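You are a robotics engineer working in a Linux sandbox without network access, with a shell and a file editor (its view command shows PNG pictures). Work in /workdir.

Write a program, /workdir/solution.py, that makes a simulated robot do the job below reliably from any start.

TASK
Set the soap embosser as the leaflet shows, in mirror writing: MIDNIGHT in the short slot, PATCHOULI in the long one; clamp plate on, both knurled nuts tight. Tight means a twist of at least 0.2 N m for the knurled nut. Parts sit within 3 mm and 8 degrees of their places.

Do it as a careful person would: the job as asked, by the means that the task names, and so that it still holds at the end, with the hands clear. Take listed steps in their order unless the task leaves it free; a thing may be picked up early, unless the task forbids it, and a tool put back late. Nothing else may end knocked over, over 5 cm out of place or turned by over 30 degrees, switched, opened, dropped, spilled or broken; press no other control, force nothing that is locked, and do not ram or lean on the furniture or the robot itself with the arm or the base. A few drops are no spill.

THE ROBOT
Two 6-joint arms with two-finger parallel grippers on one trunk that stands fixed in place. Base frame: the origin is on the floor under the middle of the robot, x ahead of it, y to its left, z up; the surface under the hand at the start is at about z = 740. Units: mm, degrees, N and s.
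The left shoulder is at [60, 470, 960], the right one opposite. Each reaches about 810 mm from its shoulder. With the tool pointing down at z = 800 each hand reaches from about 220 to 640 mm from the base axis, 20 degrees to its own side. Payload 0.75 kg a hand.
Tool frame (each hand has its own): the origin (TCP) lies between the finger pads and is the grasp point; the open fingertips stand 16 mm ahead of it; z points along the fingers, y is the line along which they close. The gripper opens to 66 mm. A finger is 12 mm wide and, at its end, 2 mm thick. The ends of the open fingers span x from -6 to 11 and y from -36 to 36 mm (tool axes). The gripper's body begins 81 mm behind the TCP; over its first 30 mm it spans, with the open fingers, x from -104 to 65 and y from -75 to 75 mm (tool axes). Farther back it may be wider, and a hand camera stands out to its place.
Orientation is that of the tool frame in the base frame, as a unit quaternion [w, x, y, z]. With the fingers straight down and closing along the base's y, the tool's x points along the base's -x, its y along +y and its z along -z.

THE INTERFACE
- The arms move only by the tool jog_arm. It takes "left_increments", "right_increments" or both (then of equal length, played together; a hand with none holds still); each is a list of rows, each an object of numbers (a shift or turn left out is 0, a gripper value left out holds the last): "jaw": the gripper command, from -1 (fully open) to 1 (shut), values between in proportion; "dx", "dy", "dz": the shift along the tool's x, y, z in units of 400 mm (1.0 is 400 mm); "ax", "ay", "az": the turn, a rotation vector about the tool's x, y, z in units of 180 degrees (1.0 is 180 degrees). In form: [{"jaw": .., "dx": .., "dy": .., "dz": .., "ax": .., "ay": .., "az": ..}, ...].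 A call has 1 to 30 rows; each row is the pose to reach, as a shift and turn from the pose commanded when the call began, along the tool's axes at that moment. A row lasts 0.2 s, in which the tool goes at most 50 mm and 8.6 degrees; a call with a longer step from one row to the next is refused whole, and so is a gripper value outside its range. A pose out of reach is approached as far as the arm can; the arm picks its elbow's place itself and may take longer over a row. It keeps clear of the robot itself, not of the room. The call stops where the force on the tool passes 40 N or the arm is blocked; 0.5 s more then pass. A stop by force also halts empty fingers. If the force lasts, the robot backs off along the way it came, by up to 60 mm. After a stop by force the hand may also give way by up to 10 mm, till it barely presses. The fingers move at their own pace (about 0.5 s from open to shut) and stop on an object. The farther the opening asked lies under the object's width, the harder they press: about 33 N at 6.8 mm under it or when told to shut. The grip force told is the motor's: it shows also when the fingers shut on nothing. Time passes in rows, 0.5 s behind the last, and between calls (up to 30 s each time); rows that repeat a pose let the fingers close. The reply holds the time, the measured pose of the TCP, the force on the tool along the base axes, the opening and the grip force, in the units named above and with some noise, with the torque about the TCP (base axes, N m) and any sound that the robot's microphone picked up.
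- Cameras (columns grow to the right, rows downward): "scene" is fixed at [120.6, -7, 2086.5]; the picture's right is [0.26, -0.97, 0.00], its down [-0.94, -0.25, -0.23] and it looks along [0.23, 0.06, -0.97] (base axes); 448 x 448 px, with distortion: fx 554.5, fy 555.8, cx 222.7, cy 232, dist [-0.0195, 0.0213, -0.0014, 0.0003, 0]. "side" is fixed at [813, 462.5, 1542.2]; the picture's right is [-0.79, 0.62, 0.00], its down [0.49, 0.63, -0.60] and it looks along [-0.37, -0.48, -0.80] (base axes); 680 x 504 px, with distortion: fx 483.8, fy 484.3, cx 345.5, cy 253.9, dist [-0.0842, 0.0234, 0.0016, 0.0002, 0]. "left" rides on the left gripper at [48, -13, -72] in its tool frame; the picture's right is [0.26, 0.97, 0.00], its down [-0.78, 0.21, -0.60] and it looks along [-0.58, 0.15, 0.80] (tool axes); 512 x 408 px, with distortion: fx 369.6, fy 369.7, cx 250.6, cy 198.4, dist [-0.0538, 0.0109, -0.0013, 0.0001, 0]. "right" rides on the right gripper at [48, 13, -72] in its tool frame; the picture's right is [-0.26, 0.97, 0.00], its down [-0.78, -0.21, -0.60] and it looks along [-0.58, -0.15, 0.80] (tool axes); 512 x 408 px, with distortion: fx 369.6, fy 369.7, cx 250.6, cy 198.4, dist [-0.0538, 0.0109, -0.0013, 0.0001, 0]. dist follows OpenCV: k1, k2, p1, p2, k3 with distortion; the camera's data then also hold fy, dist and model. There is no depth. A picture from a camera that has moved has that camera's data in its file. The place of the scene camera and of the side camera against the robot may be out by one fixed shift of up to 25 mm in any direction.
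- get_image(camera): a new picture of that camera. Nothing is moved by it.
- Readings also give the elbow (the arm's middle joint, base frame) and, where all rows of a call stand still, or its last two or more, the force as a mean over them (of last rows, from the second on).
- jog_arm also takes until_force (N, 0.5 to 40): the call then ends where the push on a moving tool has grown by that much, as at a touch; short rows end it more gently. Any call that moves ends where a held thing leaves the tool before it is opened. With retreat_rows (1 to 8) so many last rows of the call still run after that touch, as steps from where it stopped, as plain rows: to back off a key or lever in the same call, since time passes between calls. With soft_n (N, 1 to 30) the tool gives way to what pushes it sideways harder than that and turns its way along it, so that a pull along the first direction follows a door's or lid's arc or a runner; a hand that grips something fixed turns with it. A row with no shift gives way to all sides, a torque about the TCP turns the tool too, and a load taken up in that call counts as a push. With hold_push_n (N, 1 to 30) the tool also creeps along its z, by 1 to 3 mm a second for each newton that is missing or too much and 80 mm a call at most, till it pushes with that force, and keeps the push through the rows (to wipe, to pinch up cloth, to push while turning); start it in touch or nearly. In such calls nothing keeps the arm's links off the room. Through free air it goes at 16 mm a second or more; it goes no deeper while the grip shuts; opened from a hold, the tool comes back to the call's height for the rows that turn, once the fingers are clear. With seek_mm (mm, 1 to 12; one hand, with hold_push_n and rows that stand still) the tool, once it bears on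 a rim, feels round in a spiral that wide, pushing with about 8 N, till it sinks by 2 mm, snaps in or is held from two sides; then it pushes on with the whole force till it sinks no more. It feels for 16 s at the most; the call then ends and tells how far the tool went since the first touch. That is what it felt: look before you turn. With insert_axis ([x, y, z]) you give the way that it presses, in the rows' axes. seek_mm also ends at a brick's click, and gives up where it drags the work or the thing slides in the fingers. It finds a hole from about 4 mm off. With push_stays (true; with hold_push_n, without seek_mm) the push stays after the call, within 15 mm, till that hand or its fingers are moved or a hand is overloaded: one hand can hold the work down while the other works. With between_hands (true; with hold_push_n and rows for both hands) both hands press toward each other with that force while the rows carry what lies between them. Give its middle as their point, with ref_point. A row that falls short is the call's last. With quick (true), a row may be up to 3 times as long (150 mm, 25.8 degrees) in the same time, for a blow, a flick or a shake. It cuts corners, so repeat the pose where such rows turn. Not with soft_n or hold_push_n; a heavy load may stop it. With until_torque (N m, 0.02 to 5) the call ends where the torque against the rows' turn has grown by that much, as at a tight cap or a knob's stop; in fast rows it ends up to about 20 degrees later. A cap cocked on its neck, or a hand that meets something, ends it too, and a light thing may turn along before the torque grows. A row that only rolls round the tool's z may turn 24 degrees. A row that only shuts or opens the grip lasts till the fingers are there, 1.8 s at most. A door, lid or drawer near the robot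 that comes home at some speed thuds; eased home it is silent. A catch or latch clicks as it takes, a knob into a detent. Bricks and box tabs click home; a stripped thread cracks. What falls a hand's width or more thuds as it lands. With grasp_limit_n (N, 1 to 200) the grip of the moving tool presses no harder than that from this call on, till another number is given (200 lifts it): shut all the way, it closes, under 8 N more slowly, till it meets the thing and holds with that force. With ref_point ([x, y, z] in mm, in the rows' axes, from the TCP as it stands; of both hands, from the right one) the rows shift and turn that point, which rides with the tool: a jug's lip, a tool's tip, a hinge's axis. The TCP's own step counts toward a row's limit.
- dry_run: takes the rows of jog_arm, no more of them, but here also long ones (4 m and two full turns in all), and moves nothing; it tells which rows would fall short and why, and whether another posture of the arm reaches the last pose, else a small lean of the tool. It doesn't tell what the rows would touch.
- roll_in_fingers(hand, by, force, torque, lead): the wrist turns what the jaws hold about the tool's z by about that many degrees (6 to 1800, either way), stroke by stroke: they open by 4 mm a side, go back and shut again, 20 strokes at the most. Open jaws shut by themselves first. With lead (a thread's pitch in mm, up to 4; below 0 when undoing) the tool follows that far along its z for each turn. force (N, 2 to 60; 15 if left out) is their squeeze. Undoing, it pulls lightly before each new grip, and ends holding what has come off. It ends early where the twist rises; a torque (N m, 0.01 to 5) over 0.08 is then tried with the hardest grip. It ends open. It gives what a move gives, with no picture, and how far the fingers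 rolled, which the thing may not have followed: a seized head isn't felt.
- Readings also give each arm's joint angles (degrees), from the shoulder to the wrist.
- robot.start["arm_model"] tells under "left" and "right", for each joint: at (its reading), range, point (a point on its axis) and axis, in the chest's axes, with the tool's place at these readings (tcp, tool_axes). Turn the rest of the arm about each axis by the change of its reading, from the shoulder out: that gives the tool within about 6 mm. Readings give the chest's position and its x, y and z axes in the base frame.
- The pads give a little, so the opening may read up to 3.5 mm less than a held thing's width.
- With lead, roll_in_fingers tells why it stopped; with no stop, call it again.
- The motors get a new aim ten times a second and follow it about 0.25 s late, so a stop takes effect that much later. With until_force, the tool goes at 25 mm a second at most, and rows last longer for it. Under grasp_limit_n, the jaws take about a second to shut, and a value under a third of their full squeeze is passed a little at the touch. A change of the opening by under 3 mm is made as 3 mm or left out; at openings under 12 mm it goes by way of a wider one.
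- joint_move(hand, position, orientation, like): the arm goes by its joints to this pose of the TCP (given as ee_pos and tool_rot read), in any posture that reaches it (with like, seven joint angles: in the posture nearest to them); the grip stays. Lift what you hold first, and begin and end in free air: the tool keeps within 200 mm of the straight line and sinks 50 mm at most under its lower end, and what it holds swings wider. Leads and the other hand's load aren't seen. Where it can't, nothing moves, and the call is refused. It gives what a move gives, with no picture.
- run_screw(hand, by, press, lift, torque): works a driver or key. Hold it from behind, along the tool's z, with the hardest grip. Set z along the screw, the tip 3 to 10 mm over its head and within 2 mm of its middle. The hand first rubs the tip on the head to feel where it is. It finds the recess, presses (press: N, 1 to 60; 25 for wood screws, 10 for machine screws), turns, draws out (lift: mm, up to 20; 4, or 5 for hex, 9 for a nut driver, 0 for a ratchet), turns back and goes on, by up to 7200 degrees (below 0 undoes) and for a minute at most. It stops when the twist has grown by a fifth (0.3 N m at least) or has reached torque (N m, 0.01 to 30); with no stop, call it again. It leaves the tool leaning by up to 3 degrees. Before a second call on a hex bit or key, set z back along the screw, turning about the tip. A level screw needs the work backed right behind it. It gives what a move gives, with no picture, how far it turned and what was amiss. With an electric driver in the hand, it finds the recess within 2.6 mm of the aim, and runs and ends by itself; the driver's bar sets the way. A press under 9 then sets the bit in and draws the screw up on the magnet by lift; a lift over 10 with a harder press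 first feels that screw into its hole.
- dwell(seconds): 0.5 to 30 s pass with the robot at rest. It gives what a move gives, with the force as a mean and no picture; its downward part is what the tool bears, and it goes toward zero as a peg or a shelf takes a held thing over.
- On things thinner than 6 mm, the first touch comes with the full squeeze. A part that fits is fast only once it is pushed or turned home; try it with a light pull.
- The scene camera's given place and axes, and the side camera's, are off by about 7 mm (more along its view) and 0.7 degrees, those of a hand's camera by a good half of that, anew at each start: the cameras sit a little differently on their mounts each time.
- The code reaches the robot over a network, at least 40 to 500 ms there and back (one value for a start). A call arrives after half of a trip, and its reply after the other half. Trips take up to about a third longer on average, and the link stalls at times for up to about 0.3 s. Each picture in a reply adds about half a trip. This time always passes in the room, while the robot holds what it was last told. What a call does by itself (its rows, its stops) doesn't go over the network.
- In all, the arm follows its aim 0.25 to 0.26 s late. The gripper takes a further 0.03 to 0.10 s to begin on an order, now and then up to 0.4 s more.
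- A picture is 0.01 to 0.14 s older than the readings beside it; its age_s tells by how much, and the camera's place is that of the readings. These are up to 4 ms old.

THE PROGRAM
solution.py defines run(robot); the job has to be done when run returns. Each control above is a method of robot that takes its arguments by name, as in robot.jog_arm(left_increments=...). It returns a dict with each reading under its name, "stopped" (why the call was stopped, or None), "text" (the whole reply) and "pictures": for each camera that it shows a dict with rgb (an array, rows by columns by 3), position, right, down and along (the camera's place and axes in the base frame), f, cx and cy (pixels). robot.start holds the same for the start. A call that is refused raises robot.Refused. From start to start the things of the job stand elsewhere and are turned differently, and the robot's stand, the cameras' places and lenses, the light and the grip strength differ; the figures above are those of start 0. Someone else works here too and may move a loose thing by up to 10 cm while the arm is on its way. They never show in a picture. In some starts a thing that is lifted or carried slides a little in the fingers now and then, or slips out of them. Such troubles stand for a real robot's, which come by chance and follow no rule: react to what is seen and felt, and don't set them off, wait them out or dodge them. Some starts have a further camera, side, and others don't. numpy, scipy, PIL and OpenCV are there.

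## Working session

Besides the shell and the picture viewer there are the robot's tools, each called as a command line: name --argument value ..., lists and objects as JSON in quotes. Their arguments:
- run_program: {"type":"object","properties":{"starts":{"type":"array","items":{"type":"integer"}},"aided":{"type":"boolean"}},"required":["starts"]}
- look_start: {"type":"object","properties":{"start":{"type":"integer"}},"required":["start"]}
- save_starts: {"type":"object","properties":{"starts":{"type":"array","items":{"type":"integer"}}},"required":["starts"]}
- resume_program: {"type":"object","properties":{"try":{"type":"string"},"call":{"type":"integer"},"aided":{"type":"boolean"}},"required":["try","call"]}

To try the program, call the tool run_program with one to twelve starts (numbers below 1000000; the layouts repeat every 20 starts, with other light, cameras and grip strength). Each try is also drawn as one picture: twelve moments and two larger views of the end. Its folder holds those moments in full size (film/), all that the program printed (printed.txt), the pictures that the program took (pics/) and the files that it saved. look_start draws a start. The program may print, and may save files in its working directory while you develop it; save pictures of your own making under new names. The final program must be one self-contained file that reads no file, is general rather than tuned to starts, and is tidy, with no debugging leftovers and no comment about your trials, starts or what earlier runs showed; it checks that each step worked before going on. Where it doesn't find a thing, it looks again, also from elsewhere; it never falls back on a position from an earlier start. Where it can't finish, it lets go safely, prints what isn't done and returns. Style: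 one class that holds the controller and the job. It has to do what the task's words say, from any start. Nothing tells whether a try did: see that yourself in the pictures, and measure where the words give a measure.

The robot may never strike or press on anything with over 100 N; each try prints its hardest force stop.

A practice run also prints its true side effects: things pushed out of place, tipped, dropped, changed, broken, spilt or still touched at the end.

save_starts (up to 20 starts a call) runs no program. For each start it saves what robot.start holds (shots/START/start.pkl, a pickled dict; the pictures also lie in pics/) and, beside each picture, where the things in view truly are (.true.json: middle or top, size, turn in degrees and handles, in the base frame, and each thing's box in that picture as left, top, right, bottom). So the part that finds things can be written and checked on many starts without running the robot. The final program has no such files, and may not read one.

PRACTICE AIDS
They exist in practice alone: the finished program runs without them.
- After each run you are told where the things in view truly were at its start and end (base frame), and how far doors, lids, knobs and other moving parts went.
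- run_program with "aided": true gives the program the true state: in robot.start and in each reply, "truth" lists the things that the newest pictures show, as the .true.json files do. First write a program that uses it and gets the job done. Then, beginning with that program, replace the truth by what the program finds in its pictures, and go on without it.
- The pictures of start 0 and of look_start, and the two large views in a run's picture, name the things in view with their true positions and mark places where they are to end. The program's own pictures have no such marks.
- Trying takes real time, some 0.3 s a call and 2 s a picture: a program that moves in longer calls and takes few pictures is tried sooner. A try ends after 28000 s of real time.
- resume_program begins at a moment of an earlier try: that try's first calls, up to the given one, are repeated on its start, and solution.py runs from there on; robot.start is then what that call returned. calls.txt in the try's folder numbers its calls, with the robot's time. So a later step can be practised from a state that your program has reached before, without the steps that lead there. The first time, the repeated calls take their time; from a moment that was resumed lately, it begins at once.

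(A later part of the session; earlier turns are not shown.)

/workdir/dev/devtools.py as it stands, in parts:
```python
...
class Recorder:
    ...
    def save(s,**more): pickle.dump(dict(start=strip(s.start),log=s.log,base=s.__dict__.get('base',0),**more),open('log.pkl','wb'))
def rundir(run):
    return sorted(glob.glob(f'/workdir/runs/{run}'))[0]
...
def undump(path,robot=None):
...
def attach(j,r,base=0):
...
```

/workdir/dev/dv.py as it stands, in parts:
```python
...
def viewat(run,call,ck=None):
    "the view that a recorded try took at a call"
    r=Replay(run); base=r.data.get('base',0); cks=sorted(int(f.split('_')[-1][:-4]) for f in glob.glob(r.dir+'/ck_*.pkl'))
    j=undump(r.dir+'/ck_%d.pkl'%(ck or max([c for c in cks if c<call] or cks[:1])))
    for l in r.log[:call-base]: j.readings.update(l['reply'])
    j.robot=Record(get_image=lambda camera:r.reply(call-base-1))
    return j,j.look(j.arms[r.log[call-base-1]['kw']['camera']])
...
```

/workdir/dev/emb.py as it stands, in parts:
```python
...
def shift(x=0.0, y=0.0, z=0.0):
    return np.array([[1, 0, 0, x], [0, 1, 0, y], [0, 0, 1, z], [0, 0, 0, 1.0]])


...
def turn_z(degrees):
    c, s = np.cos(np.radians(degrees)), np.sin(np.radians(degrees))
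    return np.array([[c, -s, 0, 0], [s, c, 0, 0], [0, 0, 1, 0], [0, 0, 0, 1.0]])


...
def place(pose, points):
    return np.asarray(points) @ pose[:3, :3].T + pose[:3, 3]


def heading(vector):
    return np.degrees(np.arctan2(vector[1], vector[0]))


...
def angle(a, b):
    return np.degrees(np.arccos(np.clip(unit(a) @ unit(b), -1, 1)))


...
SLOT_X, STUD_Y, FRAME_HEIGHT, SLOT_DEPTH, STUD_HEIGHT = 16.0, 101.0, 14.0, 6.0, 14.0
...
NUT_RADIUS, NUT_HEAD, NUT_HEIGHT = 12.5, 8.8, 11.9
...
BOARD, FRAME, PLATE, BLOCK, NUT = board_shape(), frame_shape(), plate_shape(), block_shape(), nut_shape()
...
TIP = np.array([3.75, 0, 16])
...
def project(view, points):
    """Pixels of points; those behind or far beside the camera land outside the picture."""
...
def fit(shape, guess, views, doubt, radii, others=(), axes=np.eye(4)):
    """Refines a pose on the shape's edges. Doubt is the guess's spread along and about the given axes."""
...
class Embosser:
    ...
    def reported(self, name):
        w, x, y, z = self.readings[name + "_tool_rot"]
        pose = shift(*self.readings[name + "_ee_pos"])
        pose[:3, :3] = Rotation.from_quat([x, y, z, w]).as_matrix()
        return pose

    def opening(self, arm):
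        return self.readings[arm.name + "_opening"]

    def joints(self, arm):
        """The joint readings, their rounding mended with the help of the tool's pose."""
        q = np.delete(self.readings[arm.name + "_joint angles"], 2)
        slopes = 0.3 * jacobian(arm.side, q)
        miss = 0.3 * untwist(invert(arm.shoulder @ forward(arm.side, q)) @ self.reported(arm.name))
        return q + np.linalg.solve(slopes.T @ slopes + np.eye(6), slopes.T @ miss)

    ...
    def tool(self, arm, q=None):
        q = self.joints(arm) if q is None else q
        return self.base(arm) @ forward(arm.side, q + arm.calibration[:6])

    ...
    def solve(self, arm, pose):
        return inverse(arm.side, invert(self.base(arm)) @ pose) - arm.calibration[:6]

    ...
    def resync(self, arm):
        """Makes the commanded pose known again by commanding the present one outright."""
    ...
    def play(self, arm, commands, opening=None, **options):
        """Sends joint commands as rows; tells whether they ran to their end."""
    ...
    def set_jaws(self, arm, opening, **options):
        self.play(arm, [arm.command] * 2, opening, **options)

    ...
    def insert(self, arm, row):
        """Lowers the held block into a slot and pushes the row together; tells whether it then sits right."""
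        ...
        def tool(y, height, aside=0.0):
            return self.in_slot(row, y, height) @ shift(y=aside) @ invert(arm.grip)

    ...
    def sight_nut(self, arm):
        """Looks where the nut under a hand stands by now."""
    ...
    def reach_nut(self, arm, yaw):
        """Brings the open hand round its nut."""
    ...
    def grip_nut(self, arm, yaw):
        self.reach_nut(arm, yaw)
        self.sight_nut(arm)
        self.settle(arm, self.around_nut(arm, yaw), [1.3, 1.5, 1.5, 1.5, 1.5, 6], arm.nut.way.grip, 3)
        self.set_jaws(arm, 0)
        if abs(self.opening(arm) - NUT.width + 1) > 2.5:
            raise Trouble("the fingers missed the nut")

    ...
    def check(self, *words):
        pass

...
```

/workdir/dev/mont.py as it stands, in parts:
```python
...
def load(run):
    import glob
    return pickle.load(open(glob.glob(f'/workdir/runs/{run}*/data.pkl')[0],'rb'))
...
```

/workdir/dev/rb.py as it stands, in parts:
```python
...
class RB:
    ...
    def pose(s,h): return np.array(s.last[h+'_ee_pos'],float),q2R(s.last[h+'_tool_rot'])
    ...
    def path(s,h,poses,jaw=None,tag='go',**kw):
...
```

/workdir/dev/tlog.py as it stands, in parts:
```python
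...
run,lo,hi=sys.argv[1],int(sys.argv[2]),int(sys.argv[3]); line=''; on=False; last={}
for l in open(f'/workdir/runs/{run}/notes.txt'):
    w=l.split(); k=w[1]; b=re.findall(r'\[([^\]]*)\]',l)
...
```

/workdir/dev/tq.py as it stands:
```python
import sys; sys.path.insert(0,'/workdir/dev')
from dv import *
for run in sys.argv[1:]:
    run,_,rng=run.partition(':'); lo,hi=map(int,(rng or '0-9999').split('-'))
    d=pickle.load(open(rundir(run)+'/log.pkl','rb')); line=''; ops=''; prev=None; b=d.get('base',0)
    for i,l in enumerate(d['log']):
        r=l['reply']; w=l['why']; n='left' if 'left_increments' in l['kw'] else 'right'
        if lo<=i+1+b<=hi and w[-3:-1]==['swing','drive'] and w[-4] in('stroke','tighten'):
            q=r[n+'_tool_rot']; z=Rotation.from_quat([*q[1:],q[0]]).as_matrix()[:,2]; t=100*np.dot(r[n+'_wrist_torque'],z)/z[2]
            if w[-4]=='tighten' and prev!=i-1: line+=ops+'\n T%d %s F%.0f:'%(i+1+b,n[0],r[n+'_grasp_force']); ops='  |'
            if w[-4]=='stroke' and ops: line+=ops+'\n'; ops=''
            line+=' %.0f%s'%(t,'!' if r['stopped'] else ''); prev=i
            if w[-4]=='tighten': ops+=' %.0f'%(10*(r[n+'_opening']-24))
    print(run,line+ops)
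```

```bash
cd /workdir && export OMP_NUM_THREADS=1; cat runs/020_start16/notes.txt | cut -c1-60 | paste - - - | head -14; cat > t.py <<'E'
import sys; sys.path.insert(0,'/workdir/dev')
from dv import *
d=pickle.load(open('/workdir/runs/020_start16/log.pkl','rb'))
for i,l in enumerate(d['log']):
    r=l['reply']
    if 'left_ee_pos' in r and (i<22 or 72<i<100): print(i+654,l['why'][-4:-1],r['left_ee_pos'],r['left_joint angles'][4:],r['left_opening'],r['left_contact_force'],r['left_wrist_torque'],(r['stopped'] or '')[:12])
E
python t.py | cut -c1-190
```

```text
657 nut left 0.73 [-0.0 0.1 0.0]	663 stroke True 25.10 -8.00 None	667 nut left 0.73 [0.3 0.5 0.5]
672 stroke True 24.70 9.00 None	676 nut left 0.74 [-0.3 0.5 0.2]	681 stroke True 24.50 10.00 None
685 nut left 0.71 [-1.7 0.6 -0.2]	690 stroke True 24.30 6.00 None	694 nut left 0.71 [-2.3 0.9 -0.7]
699 stroke True 24.30 7.00 None	703 nut left 0.71 [-3.0 1.5 -1.2]	708 stroke True 24.30 14.00 None
712 nut left 0.72 [-4.9 1.6 -1.7]	715 stroke True 24.30 7.00 None	719 nut left 0.75 [-2.9 0.9 -2.0]
721 stroke False 24.30 -10.00 stopped in row 19 (left hand):	722 CHECK seated	726 nut left 0.77 [-0.8 0.8 -2.8]
734 nut left 0.76 [-0.9 1.2 -2.8]	744 nut left 0.78 [10.1 -1.0 -2.7]	754 nut left 0.71 [8.9 -0.8 -2.8]
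764 nut left 0.88 [22.0 -4.2 -3.1]		
654 ['grip_nut', 'reach_nut', 'set_jaws'] [456.3, 254.7, 786.4] [-13.7, 51.8, -175.5] 37.2 [0.9, 0.2, 1.0] [0.05, 0.08, -0.06] 
655 ['grip_nut', 'reach_nut', 'swing'] [456.3, 255.4, 785.6] [-13.7, 51.5, -175.5] 37.2 [1.1, -1.3, 0.9] [0.0, 0.05, 0.07] 
656 ['reach_nut', 'swing', 'drive'] [457.0, 256.3, 785.4] [-14.4, 51.4, -175.3] 37.4 [0.7, -1.5, 5.0] [-0.07, 0.15, 0.05] 
658 ['grip_nut', 'settle', 'drive'] [457.7, 255.6, 785.4] [-14.9, 50.9, -175.3] 37.2 [1.7, -1.7, 2.5] [-0.04, 0.17, -0.04] 
659 ['grip_nut', 'settle', 'drive'] [458.0, 255.0, 785.7] [-15.0, 50.5, -175.4] 37.2 [3.5, -2.4, -1.5] [0.03, 0.03, 0.02] 
660 ['grip_nut', 'settle', 'drive'] [456.9, 253.3, 787.1] [-15.0, 49.7, -175.4] 37.2 [4.8, -2.9, -2.8] [0.04, 0.05, 0.07] 
661 ['stroke', 'grip_nut', 'set_jaws'] [456.4, 252.6, 787.1] [-15.2, 49.6, -175.3] 25.3 [4.8, -2.7, -0.1] [-0.11, 0.13, 0.03] 
662 ['run', 'stroke', 'swing'] [456.5, 252.6, 787.1] [-15.2, 49.5, -175.3] 25.3 [-0.1, -2.8, 6.2] [-0.08, 0.17, 0.08] 
663 ['stroke', 'swing', 'drive'] [456.7, 253.1, 786.4] [-15.3, 49.3, 1.4] 25.1 [-0.3, -0.7, 1.0] [-0.11, 0.03, -0.08] 
664 ['run', 'stroke', 'set_jaws'] [456.5, 254.1, 785.8] [-15.4, 49.2, 1.6] 37.0 [1.6, -1.1, 0.6] [0.03, 0.08, 0.0] 
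665 ['grip_nut', 'reach_nut', 'set_jaws'] [456.4, 254.1, 785.7] [-15.4, 49.2, 1.6] 37.0 [0.9, -1.3, 2.9] [0.0, 0.11, -0.04] 
666 ['reach_nut', 'swing', 'drive'] [458.6, 260.2, 786.0] [-15.9, 49.0, 151.6] 37.0 [-0.3, 0.7, 4.7] [0.03, 0.12, -0.08] 
668 ['grip_nut', 'settle', 'drive'] [457.7, 259.0, 785.5] [-14.6, 48.9, 151.7] 36.7 [-3.7, 4.1, 7.3] [0.03, 0.09, -0.03] 
669 ['grip_nut', 'settle', 'drive'] [455.1, 251.2, 784.7] [-12.5, 48.4, 151.5] 37.0 [-0.6, 0.4, 4.4] [0.0, 0.13, 0.04] 
670 ['grip_nut', 'settle', 'drive'] [455.0, 250.9, 784.4] [-11.5, 48.2, 151.5] 37.0 [0.1, -1.3, -0.3] [-0.05, -0.07, 0.0] 
671 ['stroke', 'grip_nut', 'set_jaws'] [455.2, 252.0, 784.6] [-11.2, 48.3, 151.1] 24.9 [1.1, -0.7, 0.7] [-0.05, -0.03, 0.0] 
672 ['stroke', 'swing', 'drive'] [455.1, 254.1, 783.8] [-11.0, 48.4, -2.4] 24.7 [-0.2, 1.0, 0.9] [-0.27, 0.05, 0.09] 
673 ['run', 'stroke', 'set_jaws'] [457.0, 256.3, 784.6] [-11.4, 48.4, -2.4] 36.5 [-0.3, 1.2, 3.1] [-0.07, 0.02, 0.02] 
674 ['grip_nut', 'reach_nut', 'set_jaws'] [457.0, 256.3, 784.6] [-11.4, 48.4, -2.4] 36.5 [-1.9, 2.3, 3.6] [-0.05, 0.07, -0.01] 
675 ['reach_nut', 'swing', 'drive'] [457.1, 258.2, 784.4] [-11.1, 48.6, 146.6] 36.7 [-0.5, 0.7, 1.9] [0.06, 0.07, -0.07] 
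727 ['grip_nut', 'settle', 'drive'] [455.0, 253.8, 781.8] [-2.8, 50.5, 99.5] 37.2 [-3.5, 1.5, 1.9] [0.01, -0.05, 0.04] 
728 ['run', 'grip_nut', 'set_jaws'] [455.2, 253.7, 781.8] [-2.8, 50.5, 99.5] 24.3 [-1.2, 0.0, 4.0] [0.07, 0.28, 0.02] 
729 ['run', 'swing', 'drive'] [455.1, 253.3, 781.8] [-2.8, 50.4, 96.5] 24.3 [-0.2, 0.0, 0.8] [0.07, 0.12, -0.08] stopped in r
730 ['_run_code', '<module>', 'run'] [455.1, 253.3, 781.8] [-2.8, 50.4, 96.6] 24.3 [-0.9, 0.5, -1.2] [-0.04, 0.02, -0.01] 
731 ['<module>', 'run', 'set_jaws'] [455.5, 253.5, 781.9] [-3.0, 50.4, 96.5] 37.4 [-0.3, 1.1, -0.7] [0.0, 0.01, 0.08] 
732 ['grip_nut', 'reach_nut', 'set_jaws'] [455.8, 253.2, 781.8] [-3.0, 50.4, 96.5] 37.4 [-1.0, 0.3, -0.9] [-0.04, 0.02, 0.08] 
733 ['reach_nut', 'swing', 'drive'] [457.3, 253.2, 781.9] [-3.3, 50.0, 99.2] 37.4 [2.0, -0.5, -0.8] [0.03, 0.04, -0.04] 
735 ['grip_nut', 'settle', 'drive'] [456.1, 254.2, 781.8] [-3.3, 50.2, 99.3] 37.0 [4.3, -2.4, 2.3] [-0.01, 0.1, -0.05] 
736 ['grip_nut', 'settle', 'drive'] [455.2, 254.1, 781.9] [-3.0, 50.5, 99.3] 37.4 [3.0, -1.8, -0.5] [0.03, 0.07, 0.04] 
737 ['grip_nut', 'settle', 'drive'] [453.7, 254.3, 781.8] [-2.9, 50.9, 99.3] 37.4 [-1.5, 0.9, -0.5] [0.02, -0.09, 0.01] 
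738 ['run', 'grip_nut', 'set_jaws'] [454.1, 254.1, 782.0] [-2.8, 50.8, 99.1] 24.3 [-1.0, 1.0, 0.5] [0.13, 0.03, 0.0] 
739 ['run', 'swing', 'drive'] [448.7, 245.4, 781.8] [-2.7, 50.5, 44.6] 0.0 [-0.1, -0.6, -0.5] [0.02, 0.09, -0.05] stopped in r
740 ['_run_code', '<module>', 'run'] [448.7, 245.4, 781.8] [-2.7, 50.5, 44.6] 0.0 [0.3, -0.6, -0.4] [-0.01, 0.05, 0.01] 
741 ['<module>', 'run', 'set_jaws'] [449.0, 245.8, 781.9] [-2.9, 50.5, 44.6] 37.0 [-0.1, -0.1, -0.7] [-0.03, -0.02, -0.04] 
742 ['grip_nut', 'reach_nut', 'set_jaws'] [449.0, 245.7, 782.0] [-2.9, 50.5, 44.6] 37.0 [-0.8, 0.5, -0.6] [-0.03, 0.0, -0.02] 
743 ['reach_nut', 'swing', 'drive'] [447.0, 239.0, 782.0] [-2.8, 50.0, 100.2] 37.2 [1.4, -3.6, -2.0] [-0.04, 0.09, -0.11] 
745 ['grip_nut', 'settle', 'drive'] [463.9, 251.7, 783.4] [-4.7, 48.8, 100.2] 37.0 [-2.8, 0.8, 1.2] [0.03, 0.05, 0.03] 
746 ['grip_nut', 'settle', 'drive'] [464.2, 251.5, 782.7] [-4.7, 48.7, 100.2] 37.0 [-3.2, 1.4, 3.2] [-0.01, 0.04, 0.03] 
747 ['grip_nut', 'settle', 'drive'] [464.6, 251.6, 782.7] [-4.4, 48.9, 100.2] 37.0 [-4.5, 1.4, 2.4] [-0.04, 0.01, -0.01] 
748 ['run', 'grip_nut', 'set_jaws'] [464.8, 251.7, 782.7] [-4.5, 49.2, 100.2] 24.7 [-4.8, 1.8, 2.6] [0.03, 0.05, -0.02] 
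749 ['run', 'swing', 'drive'] [464.5, 250.6, 782.6] [-4.5, 49.2, 92.0] 24.5 [0.4, -0.7, 0.5] [0.08, 0.22, -0.06] stopped in r
750 ['_run_code', '<module>', 'run'] [464.5, 250.6, 782.6] [-4.5, 49.2, 92.1] 24.5 [1.3, -0.2, -0.1] [0.05, 0.13, -0.01] 
751 ['<module>', 'run', 'set_jaws'] [464.9, 250.6, 782.6] [-4.7, 49.1, 92.1] 36.7 [1.2, -0.2, -0.4] [0.0, 0.05, 0.03] 
752 ['grip_nut', 'reach_nut', 'set_jaws'] [464.9, 250.6, 782.6] [-4.7, 49.1, 92.1] 36.7 [0.3, -0.9, -0.4] [-0.05, 0.02, 0.05] 
753 ['reach_nut', 'swing', 'drive'] [465.2, 250.4, 782.7] [-4.7, 48.9, 100.4] 36.7 [-1.1, 0.4, -0.3] [-0.06, -0.01, -0.06] 
```

```bash
cd /workdir && export OMP_NUM_THREADS=1; cat dev/dv.py | cut -c1-170 | head -40; ls runs/020_start16/pics | tr '\n' ' '
```

```text
import sys; sys.path.insert(0,'/workdir/dev')
import emb,time,pickle; from emb import *; from devtools import *; from common import truth; from mont import mont
def job(run,n=28):
    "the job after its calibration, rebuilt from a recorded try"
    r=Replay(run); j=Embosser(r); c=pickle.load(open(r.dir+'/cal.pkl','rb'))
    for k,a in j.arms.items(): a.calibration=c['cal'][k]
    j.board,j.frame,j.plate=[Record(shape=s,pose=p) for s,p in zip((BOARD,FRAME,PLATE),c['poses'])]
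    r.get_image(camera='scene'); j.views=[]
    for i in [i for i,l in enumerate(r.log) if l['name']=='get_image'][1:n+1]:
        j.call('jog_arm'); j.views.append(j.look(j.arms[r.log[i]['kw']['camera']]))
    j.s=int(r.dir.split('start')[1].split('_')[0])%20
    return j
def true_things(j):
    T=truth(j.s); pl=[t for t in T if 'plate' in t['name']][0]
    F=j.plate.pose@invert(shift(pl['centre'][0],pl['centre'][1],764))
    return [Record(name=t['name'].split()[1].upper(),p=place(F,t['centre']),yaw=t['yaw']+heading(F[:,0]),tilt=t['tilt']) for t in T if t is not pl]
def draw(v,things=(),z=1,box=None,mask=True,hide=True):
    im=v.image[...,::-1].copy()
    if mask: im[v.free<.5]=im[v.free<.5]*.8+[50,0,0]
    x0,y0,x1,y1=box or (0,0,im.shape[1],im.shape[0])
    im=cv2.warpAffine(im,np.array([[z,0,(-x0+.5)*z-.5],[0,z,(-y0+.5)*z-.5]],float),(int((x1-x0)*z),int((y1-y0)*z)),flags=cv2.INTER_CUBIC).clip(0,255).astype(np.uint8)
    for t in things:
        P=place(t.pose,t.shape.points); P=P[visible(v,P,[t] if hide else [])]
        if len(P):
            for p in (project(v,P)-[x0,y0]+.5)*z-.5: cv2.circle(im,tuple(int(round(a*8)) for a in p),6 if z<3 else 10,(0,0,255),-1,cv2.LINE_AA,3)
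    return im
def crop(v,X,things=(),r=22,size=220,**kw):
    c=project(v,np.array(X,float)); h=r*370/np.linalg.norm(v.camera[:3,3]-X)
    return draw(v,things,size/2/h,(c[0]-h,c[1]-h,c[0]+h,c[1]+h),**kw)[:size-1,:size-1]
def scat(x,y,c=None,title='',size=(210,260),yl=None):
    x=np.asarray(x,float); y=np.asarray(y,float); W,H=size; im=np.full((H,W,3),255,np.uint8)
    x0,x1=x.min()-1e-6,x.max()+1e-6; y0,y1=yl or (y.min()-1e-6,y.max()+1e-6)
    c=np.zeros(len(x)) if c is None else np.asarray(c,float); col=cv2.applyColorMap(np.uint8(255*(c-c.min())/(np.ptp(c)+1e-9))[:,None],cv2.COLORMAP_JET)[:,0]
    Y=lambda b:int(H-16-(b-y0)/(y1-y0)*(H-34))
    cv2.line(im,(0,Y(0)),(W,Y(0)),(200,200,200))
    for a,b,k in zip(x,y,col): cv2.circle(im,(int(6+(a-x0)/(x1-x0)*(W-12)),Y(b)),1,k.tolist(),-1)
    cv2.putText(im,'%s y %.1f..%.1f'%(title,y0,y1),(3,12),0,.4,(0,0,0)); cv2.putText(im,'x %.1f..%.1f'%(x0,x1),(3,H-3),0,.4,(0,0,0)); im[:,-1]=0; im[-1]=0
    return im
def viewat(run,call,ck=None):
    "the view that a recorded try took at a call"
713_left.json 713_left.png 717_left.json 717_left.png 727_left.json 727_left.png 736_left.json 736_left.png 745_left.json 745_left.png 755_left.json 755_left.png 764_left.json 764_left.png 773_left.json 773_left.png 780_left.json 780_left.png 788_left.json 788_left.png 796_left.json 796_left.png 806_left.json 806_left.png 816_left.json 816_left.png 826_left.json 826_left.png 
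```

```bash
cd /workdir && python -c "
import cv2,numpy as np
ims=[cv2.resize(cv2.imread(f'runs/020_start16/pics/{n}_left.png')[90:290,130:370],None,fx=2,fy=2,interpolation=cv2.INTER_CUBIC) for n in (788,796)]
cv2.imwrite('v/a.png',np.hstack(ims))"
```

```text
(no output)
```

View /workdir/v/a.png

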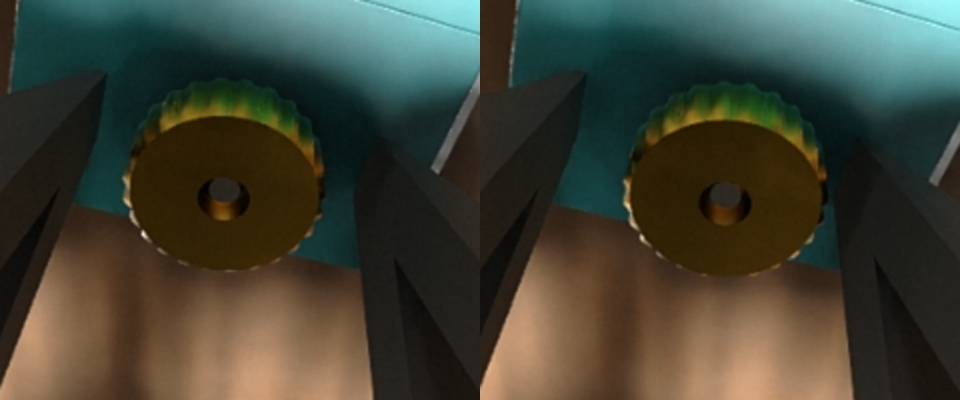

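```bash
cd /workdir && cat > solution.py <<'E'
import sys; sys.path.insert(0,'/workdir/dev')
import emb, devtools, traceback
from emb import *
def run(robot):
    r=devtools.Recorder(robot); j=devtools.undump('/workdir/runs/020_start16/ck_722.pkl',r); devtools.attach(j,r,722)
    L,R=j.arms['left'],j.arms['right']
    def tz(a):
        z=j.reported(a.name)[:3,2]; return 100*np.dot(j.readings[a.name+'_wrist_torque'],z)/z[2]
    def yaw(a): return heading((invert(a.nut.pose) @ j.tool(a) @ a.nut.way.grip)[:, 0])
    def wrench(a,span,n,**o):
        g=a.nut.way.grip; axis=j.tool(a)@g; q0=j.joints(a); c0=a.command
        cmds=[c0+j.solve(a,axis@turn_z(-s*span)@invert(g))-q0 for s in np.linspace(0,1,n+1)[1:]]
        return j.play(a,cmds+cmds[-1:],**o)
    try:
        mid=(L.nut.way.first+L.nut.way.last)/2
        for n,reps in ((12,7),(5,5),(2,6)):
          for k in range(reps):
            j.grip_nut(L,mid+20+(k*11)%30); y0=yaw(L); o0=j.opening(L); c=len(r.log)+722
            done=wrench(L,38,n,quick=n<5)
            print(c,n,done,'from %.0f turned %.0f'%(y0,(y0-yaw(L))%360),'tz %.0f'%tz(L),'open',o0,j.opening(L),L.nut.pose[:3,3]-L.nut.seat)
            if not L.in_step: j.resync(L)
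            j.set_jaws(L,NUT.width+12)
        j.reach_nut(L,mid+20); j.sight_nut(L)
        j.check('done')
    except Exception: traceback.print_exc(file=sys.stdout,limit=-2)
    r.save()
E
```

```text
(no output)
```

resume_program --try "runs/020_start16" --call 722

```text
start 16: the program ran to its end; ended at 1778 s after 148 calls; force stops 0; side effects: st nut1 is still touched; picture: runs/021_start16/film.png
truly, at the start (base frame, mm): clamp plate middle [342.0, 156.0, 762.0], turned -90.0 degrees; letter m block middle [522.0, 38.0, 762.0], turned 75.0 degrees; letter i block middle [248.0, 165.0, 747.0], turned 23.0 degrees; letter d block middle [519.0, 242.0, 762.0], turned -75.0 degrees; letter n block middle [505.0, -110.0, 762.0], turned -66.0 degrees; letter i block middle [546.0, 310.0, 754.0], turned -79.0 degrees; letter g block middle [268.0, 333.0, 754.0], turned 116.0 degrees; letter h block middle [466.0, 342.0, 762.0], turned 99.0 degrees; letter t block middle [497.0, -80.0, 762.0], turned -81.0 degrees; letter p block middle [265.0, 39.0, 754.0], turned -70.0 degrees; letter a block middle [354.0, 430.0, 762.0], turned 125.0 degrees; letter t block middle [538.0, -2.0, 754.0], turned -149.0 degrees; letter c block middle [540.0, 146.0, 754.0], turned 158.0 degrees; letter h block middle [246.0, 283.0, 748.0], turned 17.0 degrees; letter o block middle [255.0, 117.0, 747.0], turned 128.0 degrees; letter u block middle [323.0, -8.0, 762.0], turned -147.0 degrees
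truly, at the end (base frame, mm): clamp plate middle [436.0, 152.0, 764.0], turned -113.0 degrees; letter m block middle [552.0, 23.0, 747.0], turned -108.0 degrees; letter i block middle [248.0, 165.0, 747.0], turned 23.0 degrees; letter d block middle [543.0, 243.0, 748.0], turned -96.0 degrees; letter n block middle [494.0, -111.0, 762.0], turned -67.0 degrees; letter i block middle [546.0, 310.0, 754.0], turned -79.0 degrees; letter g block middle [268.0, 333.0, 754.0], turned 116.0 degrees; letter h block middle [463.0, 342.0, 762.0], turned 97.0 degrees; letter t block middle [486.0, -81.0, 762.0], turned -82.0 degrees; letter p block middle [258.0, 41.0, 754.0], turned -73.0 degrees; letter a block middle [354.0, 433.0, 762.0], turned 123.0 degrees; letter t block middle [538.0, -2.0, 754.0], turned -150.0 degrees; letter c block middle [540.0, 146.0, 754.0], turned 158.0 degrees; letter h block middle [246.0, 283.0, 748.0], turned 17.0 degrees; letter o block middle [255.0, 117.0, 747.0], turned 128.0 degrees; letter u block middle [314.0, -5.0, 762.0], turned -150.0 degrees
728 12 True from 73 turned 38 tz 9 open 25.1 24.1 [-0.39  0.8  -2.44]
737 12 True from 84 turned 38 tz 2 open 24.3 22.4 [ 3.72 -0.43 -2.6 ]
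746 12 True from 94 turned 38 tz 16 open 25.1 23.0 [ 6.01 -1.18 -2.68]
755 12 True from 76 turned 38 tz 16 open 24.9 25.1 [ 7.31 -1.06 -2.68]
763 12 True from 86 turned 38 tz 16 open 24.3 22.8 [ 4.15 -0.17 -2.81]
771 12 True from 98 turned 38 tz 17 open 25.1 23.8 [ 6.08 -0.46 -2.98]
780 12 True from 78 turned 37 tz 24 open 24.5 24.5 [ 6.27 -0.54 -2.6 ]
786 5 True from 73 turned 38 tz 8 open 24.9 24.5 [ 7.11 -0.95 -2.68]
792 5 True from 84 turned 38 tz 1 open 24.3 22.6 [ 7.68 -1.2  -2.67]
799 5 True from 95 turned 38 tz 19 open 25.1 24.1 [ 8.57 -1.59 -2.78]
807 5 True from 75 turned 38 tz 12 open 24.5 23.9 [ 9.46 -1.66 -2.89]
816 5 True from 87 turned 38 tz 25 open 24.9 24.1 [10.71 -2.08 -2.85]
823 2 True from 73 turned 38 tz 1 open 24.5 22.8 [12.39 -2.68 -2.9 ]
832 2 True from 83 turned 37 tz 22 open 24.9 24.1 [16.61 -4.14 -2.82]
841 2 True from 94 turned 37 tz 19 open 25.1 25.1 [17.8  -4.9  -2.64]
848 2 True from 76 turned 38 tz -6 open 24.3 22.2 [15.83 -3.91 -2.69]
856 2 True from 87 turned 38 tz 15 open 25.1 23.9 [18.18 -4.63 -3.01]
865 2 True from 98 turned 37 tz 23 open 24.9 25.1 [19.44 -5.44 -2.71]
```

```bash
cd /workdir && export OMP_NUM_THREADS=1; grep -n "^FINGER\|^TIP" -A1 dev/emb.py | cut -c1-200; sed -n '/^def viewat/,/^def pics/p' dev/dv.py | cut -c1-220; sed -n '283,299p' dev/emb.py; grep -c "nut left" runs/021_start16/notes.txt
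```

```text
242:FINGER = np.array([(16, -1, 8.5, 0, 2), (0, -7, 13.5, 0.5, 7), (-20, -15, 19, 1.5, 15.5),
243-                   (-40, -24, 29, 3, 24), (-55, -29, 32, 4, 25)])
--
247:TIP = np.array([3.75, 0, 16])
248-PLATFORM_X, PLATFORM_Z, COLUMN_RADIUS = 210.0, 838.0, 112.0
--
270:FINGER_POINTS = finger_sections([16, 13, 10, 6, 2, -2, -7, -13, -20, -28, -37, -46, -55], 4).reshape(-1, 3)
271-PALM_POINTS = np.vstack([box_surface(*box) for box in HAND_BOXES])
def viewat(run,call,ck=None):
    "the view that a recorded try took at a call"
    r=Replay(run); base=r.data.get('base',0); cks=sorted(int(f.split('_')[-1][:-4]) for f in glob.glob(r.dir+'/ck_*.pkl'))
    j=undump(r.dir+'/ck_%d.pkl'%(ck or max([c for c in cks if c<call] or cks[:1])))
    for l in r.log[:call-base]: j.readings.update(l['reply'])
    j.robot=Record(get_image=lambda camera:r.reply(call-base-1))
    return j,j.look(j.arms[r.log[call-base-1]['kw']['camera']])
def bright(im): return (255*(im/max(np.percentile(im,99),1)).clip(0,1)**.6).astype(np.uint8)
def pics(run,calls,cols=3,scale=.8,box=None):
def grip_on(shape, pose, closing, tilt):
    """Where a thing lies in the tool when it is taken with the fingers closing along one of its own directions."""
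    across = pose[:3, :3] @ closing
    down = unit(across[2] * across - [0, 0, 1])
    tool = shift(*place(pose, shape.hold) + 2 * down)
    tool[:3, :3] = np.c_[np.cross(across, down), across, down]
    tool = tool @ turn_y(-tilt) @ shift(0 if shape is NUT and tilt == 0 else -TIP[0], 0, -TIP[2])
    fingers = hand_points(width_along(shape, closing) + 8)[:2 * len(FINGER_POINTS)]
    if shape is BLOCK and abs(closing[1]) > 0.5:
        x, _, z = place(invert(pose) @ tool, fingers).T
        overlap = FOOT_HEIGHT + 2 - BLOCK_HEIGHT / 2 - z[abs(x) < BLOCK_WIDTH / 2 + 2].min()
        tool = shift(*max(0, overlap) * pose[:3, 2]) @ tool
    lowest = place(tool, fingers)[:, 2].min()
    limit = BOARD_Z + 0.3 if shape is PLATE else place(pose, shape.corners)[:, 2].min() + 2.5
    return invert(shift(*-down * max(0, limit - lowest)) @ tool) @ pose


19
```

```bash
cd /workdir && python - <<'E'
s=open('solution.py').read()
s=s.replace("""        for n,reps in ((12,7),(5,5),(2,6)):""","""        L.nut.way.grip=shift(x=TIP[0])@L.nut.way.grip
        for k in range(3):
            j.grip_nut(L,mid+20+k*10); line=[]; ops=[]; c=len(r.log)+722
            for i in range(11):
                wrench(L,3.5,1); line.append(round(tz(L))); ops.append(round(10*(j.opening(L)-24)))
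            print(c,line,ops,L.nut.pose[:3,3]-L.nut.seat); j.set_jaws(L,NUT.width+12)
        for n,reps in ((12,3),(5,3),(2,4)):""")
s=s.replace("print(c,n,done,'from %.0f turned %.0f'%(y0,(y0-yaw(L))%360),","print(c,n,")
open('solution.py','w').write(s)
E
cat > dev/knurl.py <<'E'
import sys; sys.path.insert(0,'/workdir/dev')
from dv import *
run=sys.argv[1]; out=[]
for l in open(f'/workdir/runs/{run}/notes.txt'):
    w=l.split()
    if w[1]!='nut': continue
    j,v=viewat(run,int(w[0])); a=j.arms[w[2]]
    p=shift(*a.nut.seat+np.array([float(x) for x in l[l.index('[')+1:l.index(']')].split()])-a.nut.pose[:3,3])@a.nut.pose
    n=fit(NUT,p,[v],[1.5,1.5,1.5,.5,.5,.01],(4,3,2))
    g=n.pose@shift(y=-a.side*STUD_Y,z=NUT_HEAD/2-NUT_HEIGHT)
    pl=max((fit(PLATE,n.pose@turn_z(t)@shift(y=-a.side*STUD_Y,z=NUT_HEAD/2-NUT_HEIGHT),[v],[1,1,1,.3,.3,3],(9,6,3,2),[n]) for t in (-20,-15,-10,-5,0)),key=lambda f:f.score)
    base=shift(*n.pose[:3,3])@turn_z(heading(pl.pose[:,0])); c=heading(place(invert(base),v.camera[:3,3]))
    az=np.radians(c+np.arange(-50,50,.5)); res=[]
    for rr,z in ((12.5,-1.),(12.5,1.5)):
        px=project(v,place(base,np.c_[rr*np.cos(az),rr*np.sin(az),z+0*az]))
        I=np.log(cv2.remap(v.image.astype(np.float32).mean(2),px[None,:,0].astype(np.float32),px[None,:,1].astype(np.float32),cv2.INTER_CUBIC)[0].clip(3))
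        I=(I-ndimage.gaussian_filter1d(I,16))*np.hanning(len(I)); S={k:(I*np.exp(-1j*k*az)).sum() for k in range(14,40)}
        k=max(S,key=lambda k:abs(S[k])); res.append('k%d %4.1f a%.1f'%(k,(np.degrees(np.angle(S[24]))/24)%15,abs(S[24])))
    print(w[0],'%.2f hd %.1f'%(pl.score,heading(pl.pose[:,0])),res)
E
```

```text
(no output)
```

resume_program --try "runs/020_start16" --call 722

```text
start 16: the program ran to its end; ended at 1762 s after 145 calls; force stops 0; side effects: st plate is still touched; st nut1 is still touched; picture: runs/022_start16/film.png
truly, at the start (base frame, mm): clamp plate middle [342.0, 156.0, 762.0], turned -90.0 degrees; letter m block middle [522.0, 38.0, 762.0], turned 75.0 degrees; letter i block middle [248.0, 165.0, 747.0], turned 23.0 degrees; letter d block middle [519.0, 242.0, 762.0], turned -75.0 degrees; letter n block middle [505.0, -110.0, 762.0], turned -66.0 degrees; letter i block middle [546.0, 310.0, 754.0], turned -79.0 degrees; letter g block middle [268.0, 333.0, 754.0], turned 116.0 degrees; letter h block middle [466.0, 342.0, 762.0], turned 99.0 degrees; letter t block middle [497.0, -80.0, 762.0], turned -81.0 degrees; letter p block middle [265.0, 39.0, 754.0], turned -70.0 degrees; letter a block middle [354.0, 430.0, 762.0], turned 125.0 degrees; letter t block middle [538.0, -2.0, 754.0], turned -149.0 degrees; letter c block middle [540.0, 146.0, 754.0], turned 158.0 degrees; letter h block middle [246.0, 283.0, 748.0], turned 17.0 degrees; letter o block middle [255.0, 117.0, 747.0], turned 128.0 degrees; letter u block middle [323.0, -8.0, 762.0], turned -147.0 degrees
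truly, at the end (base frame, mm): clamp plate middle [421.0, 157.0, 764.0], turned -105.0 degrees; letter m block middle [552.0, 23.0, 747.0], turned -108.0 degrees; letter i block middle [248.0, 165.0, 747.0], turned 23.0 degrees; letter d block middle [513.0, 240.0, 762.0], turned -77.0 degrees; letter n block middle [493.0, -111.0, 762.0], turned -67.0 degrees; letter i block middle [546.0, 310.0, 754.0], turned -79.0 degrees; letter g block middle [268.0, 333.0, 754.0], turned 116.0 degrees; letter h block middle [462.0, 342.0, 762.0], turned 97.0 degrees; letter t block middle [486.0, -81.0, 762.0], turned -82.0 degrees; letter p block middle [258.0, 41.0, 754.0], turned -73.0 degrees; letter a block middle [354.0, 434.0, 762.0], turned 123.0 degrees; letter t block middle [538.0, -2.0, 754.0], turned -150.0 degrees; letter c block middle [540.0, 146.0, 754.0], turned 158.0 degrees; letter h block middle [246.0, 283.0, 748.0], turned 17.0 degrees; letter o block middle [255.0, 117.0, 747.0], turned 128.0 degrees; letter l block middle [393.0, -42.0, 762.0], turned -103.0 degrees
730 [16, 9, 8, 17, 27, 33, 26, 21, 23, 16, 15] [11, 9, 7, 5, 5, 5, 7, 9, 11, 11, 9] [-0.61  0.16 -1.67]
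749 [27, 21, 24, 20, 20, 12, 11, 20, 29, 31, 26] [7, 9, 11, 11, 11, 9, 5, 5, 5, 9, 9] [-0.52  0.13 -1.12]
768 [11, 19, 28, 28, 31, 24, 20, 16, 12, 12, 17] [7, 5, 5, 7, 9, 11, 11, 11, 9, 7, 5] [-1.86  0.29 -1.13]
787 12 tz 15 open 25.1 25.1 [-2.31  0.78 -1.42]
796 12 tz 26 open 24.5 24.9 [-1.92  1.4  -2.58]
805 12 tz 11 open 25.1 24.7 [-3.1   1.65 -2.84]
814 5 tz 17 open 24.9 24.7 [-4.13  2.   -2.8 ]
823 5 tz 33 open 24.5 24.5 [-2.64  1.75 -2.89]
832 5 tz 19 open 25.1 23.8 [-3.96  1.91 -2.67]
840 2 tz 18 open 24.9 25.1 [-4.5   2.75 -2.8 ]
849 2 tz 32 open 24.5 24.5 [-5.03  2.47 -2.89]
856 2 tz 10 open 25.1 24.7 [-7.15  2.76 -2.75]
862 2 tz 27 open 24.5 25.1 [-10.55   4.03  -2.72]
```

```bash
cd /workdir && export OMP_NUM_THREADS=1; python dev/knurl.py 022_start16 2>&1 | tail -15
```

```text
726 0.40 hd -18.7 ['k22 14.7 a2.7', 'k22 11.3 a6.1']
745 0.49 hd -20.1 ['k22  1.3 a2.7', 'k22 13.2 a5.4']
764 0.40 hd -14.6 ['k23  7.7 a2.9', 'k22  4.6 a5.4']
783 0.41 hd -14.6 ['k21  6.1 a4.6', 'k22  4.5 a5.8']
792 0.43 hd -14.9 ['k19  8.5 a2.0', 'k21  3.7 a4.7']
801 0.43 hd -14.9 ['k22  9.0 a2.1', 'k21  3.1 a3.1']
810 0.54 hd -14.9 ['k20 10.1 a3.1', 'k20  7.2 a3.7']
819 0.32 hd -14.8 ['k21 10.1 a2.9', 'k21  7.7 a5.8']
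828 0.49 hd -15.0 ['k25 14.0 a2.0', 'k21  5.5 a3.7']
837 0.46 hd -14.8 ['k17  9.2 a4.2', 'k22  7.2 a7.5']
845 0.55 hd -14.8 ['k21 10.7 a2.6', 'k21  7.2 a3.9']
854 0.42 hd -14.2 ['k21 11.5 a1.4', 'k22  6.6 a4.8']
861 0.77 hd -15.1 ['k22  9.2 a1.9', 'k21  5.9 a4.4']
867 0.87 hd -15.0 ['k25 12.1 a3.0', 'k20  5.4 a1.0']
```

```bash
cd /workdir && export OMP_NUM_THREADS=1; cat > t.py <<'E'
import sys; sys.path.insert(0,'/workdir/dev')
from dv import *
for run in ['017_start16','017_start18','017_start4','017_start9','016_start14','016_start11','016_start8','016_start12','016_start0']:
    d=pickle.load(open(rundir(run)+'/log.pkl','rb')); D={}
    for i,l in enumerate(d['log']):
        r=l['reply']; w=l['why']; n='left' if 'left_increments' in l['kw'] else 'right'
        if w[-3:-1]==['swing','drive'] and w[-4] in('stroke','reach_nut') and len(l['kw'][n+'_increments'])>10 and not r['stopped']:
            q=r[n+'_tool_rot']; z=Rotation.from_quat([*q[1:],q[0]]).as_matrix()[:,2]; D.setdefault((n[0],w[-4][:3]),[]).append(100*np.dot(r[n+'_wrist_torque'],z)/z[2])
    print(run,' '.join('%s%s n%d %.0f/%.0f/%.0f'%(*k,len(v),*np.percentile(v,[25,50,75])) for k,v in sorted(D.items())))
E
python t.py; python dev/tq.py 017_start18 | cut -c1-150 | tail -9
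```

```text
017_start16 lrea n14 -6/-4/-2 lstr n13 5/6/8 rrea n27 -6/-5/-2 rstr n26 4/8/12
017_start18 lrea n13 -8/-7/-4 lstr n13 9/10/10 rrea n12 -6/-5/-5 rstr n13 7/9/11
017_start4 lrea n13 -7/-4/-3 lstr n13 7/9/10 rrea n13 -8/-6/-5 rstr n13 7/10/11
017_start9 lrea n15 -5/-3/-2 lstr n16 2/7/10 rrea n20 -4/-1/-1 rstr n21 -2/6/12
016_start14 
016_start11 
016_start8 
016_start12 
016_start0 
017_start18  12 11 10 5 7 8 5 7 9 9 11 6 9 14 5 -21!
 T375 r F30: 13 27 39 33 32 7 7 14 24 11  | 2 2 2 5 8 5 2 -1 -1 -8
 T392 r F30: 11 9 39 39  | 5 2 2 5
 10 10 10 10 8 11 9 9 10 12 11 -24!
 T506 l F31: 13 21 25 33 30 34 33 29 10 13 22 27 2!  | 2 2 2 2 2 2 5 5 2 -1 -4 -4 -240
 T528 l F30: 28 27 12 13 17 22 36 37 17 11 13 21 -2  | 8 8 8 5 2 2 2 5 5 2 -4 -4 -8
 T548 l F30: 32 33 25 18 3 16 27 24 22 8 8  | 8 8 8 8 5 2 2 2 2 -1 -8
 T565 l F30: 44 33 28 18 19 27 18 5  | 5 5 8 5 -1 -1 -4 -8
 T585 r F30: 23 29 34 41 34  | 2 2 2 2 2
```

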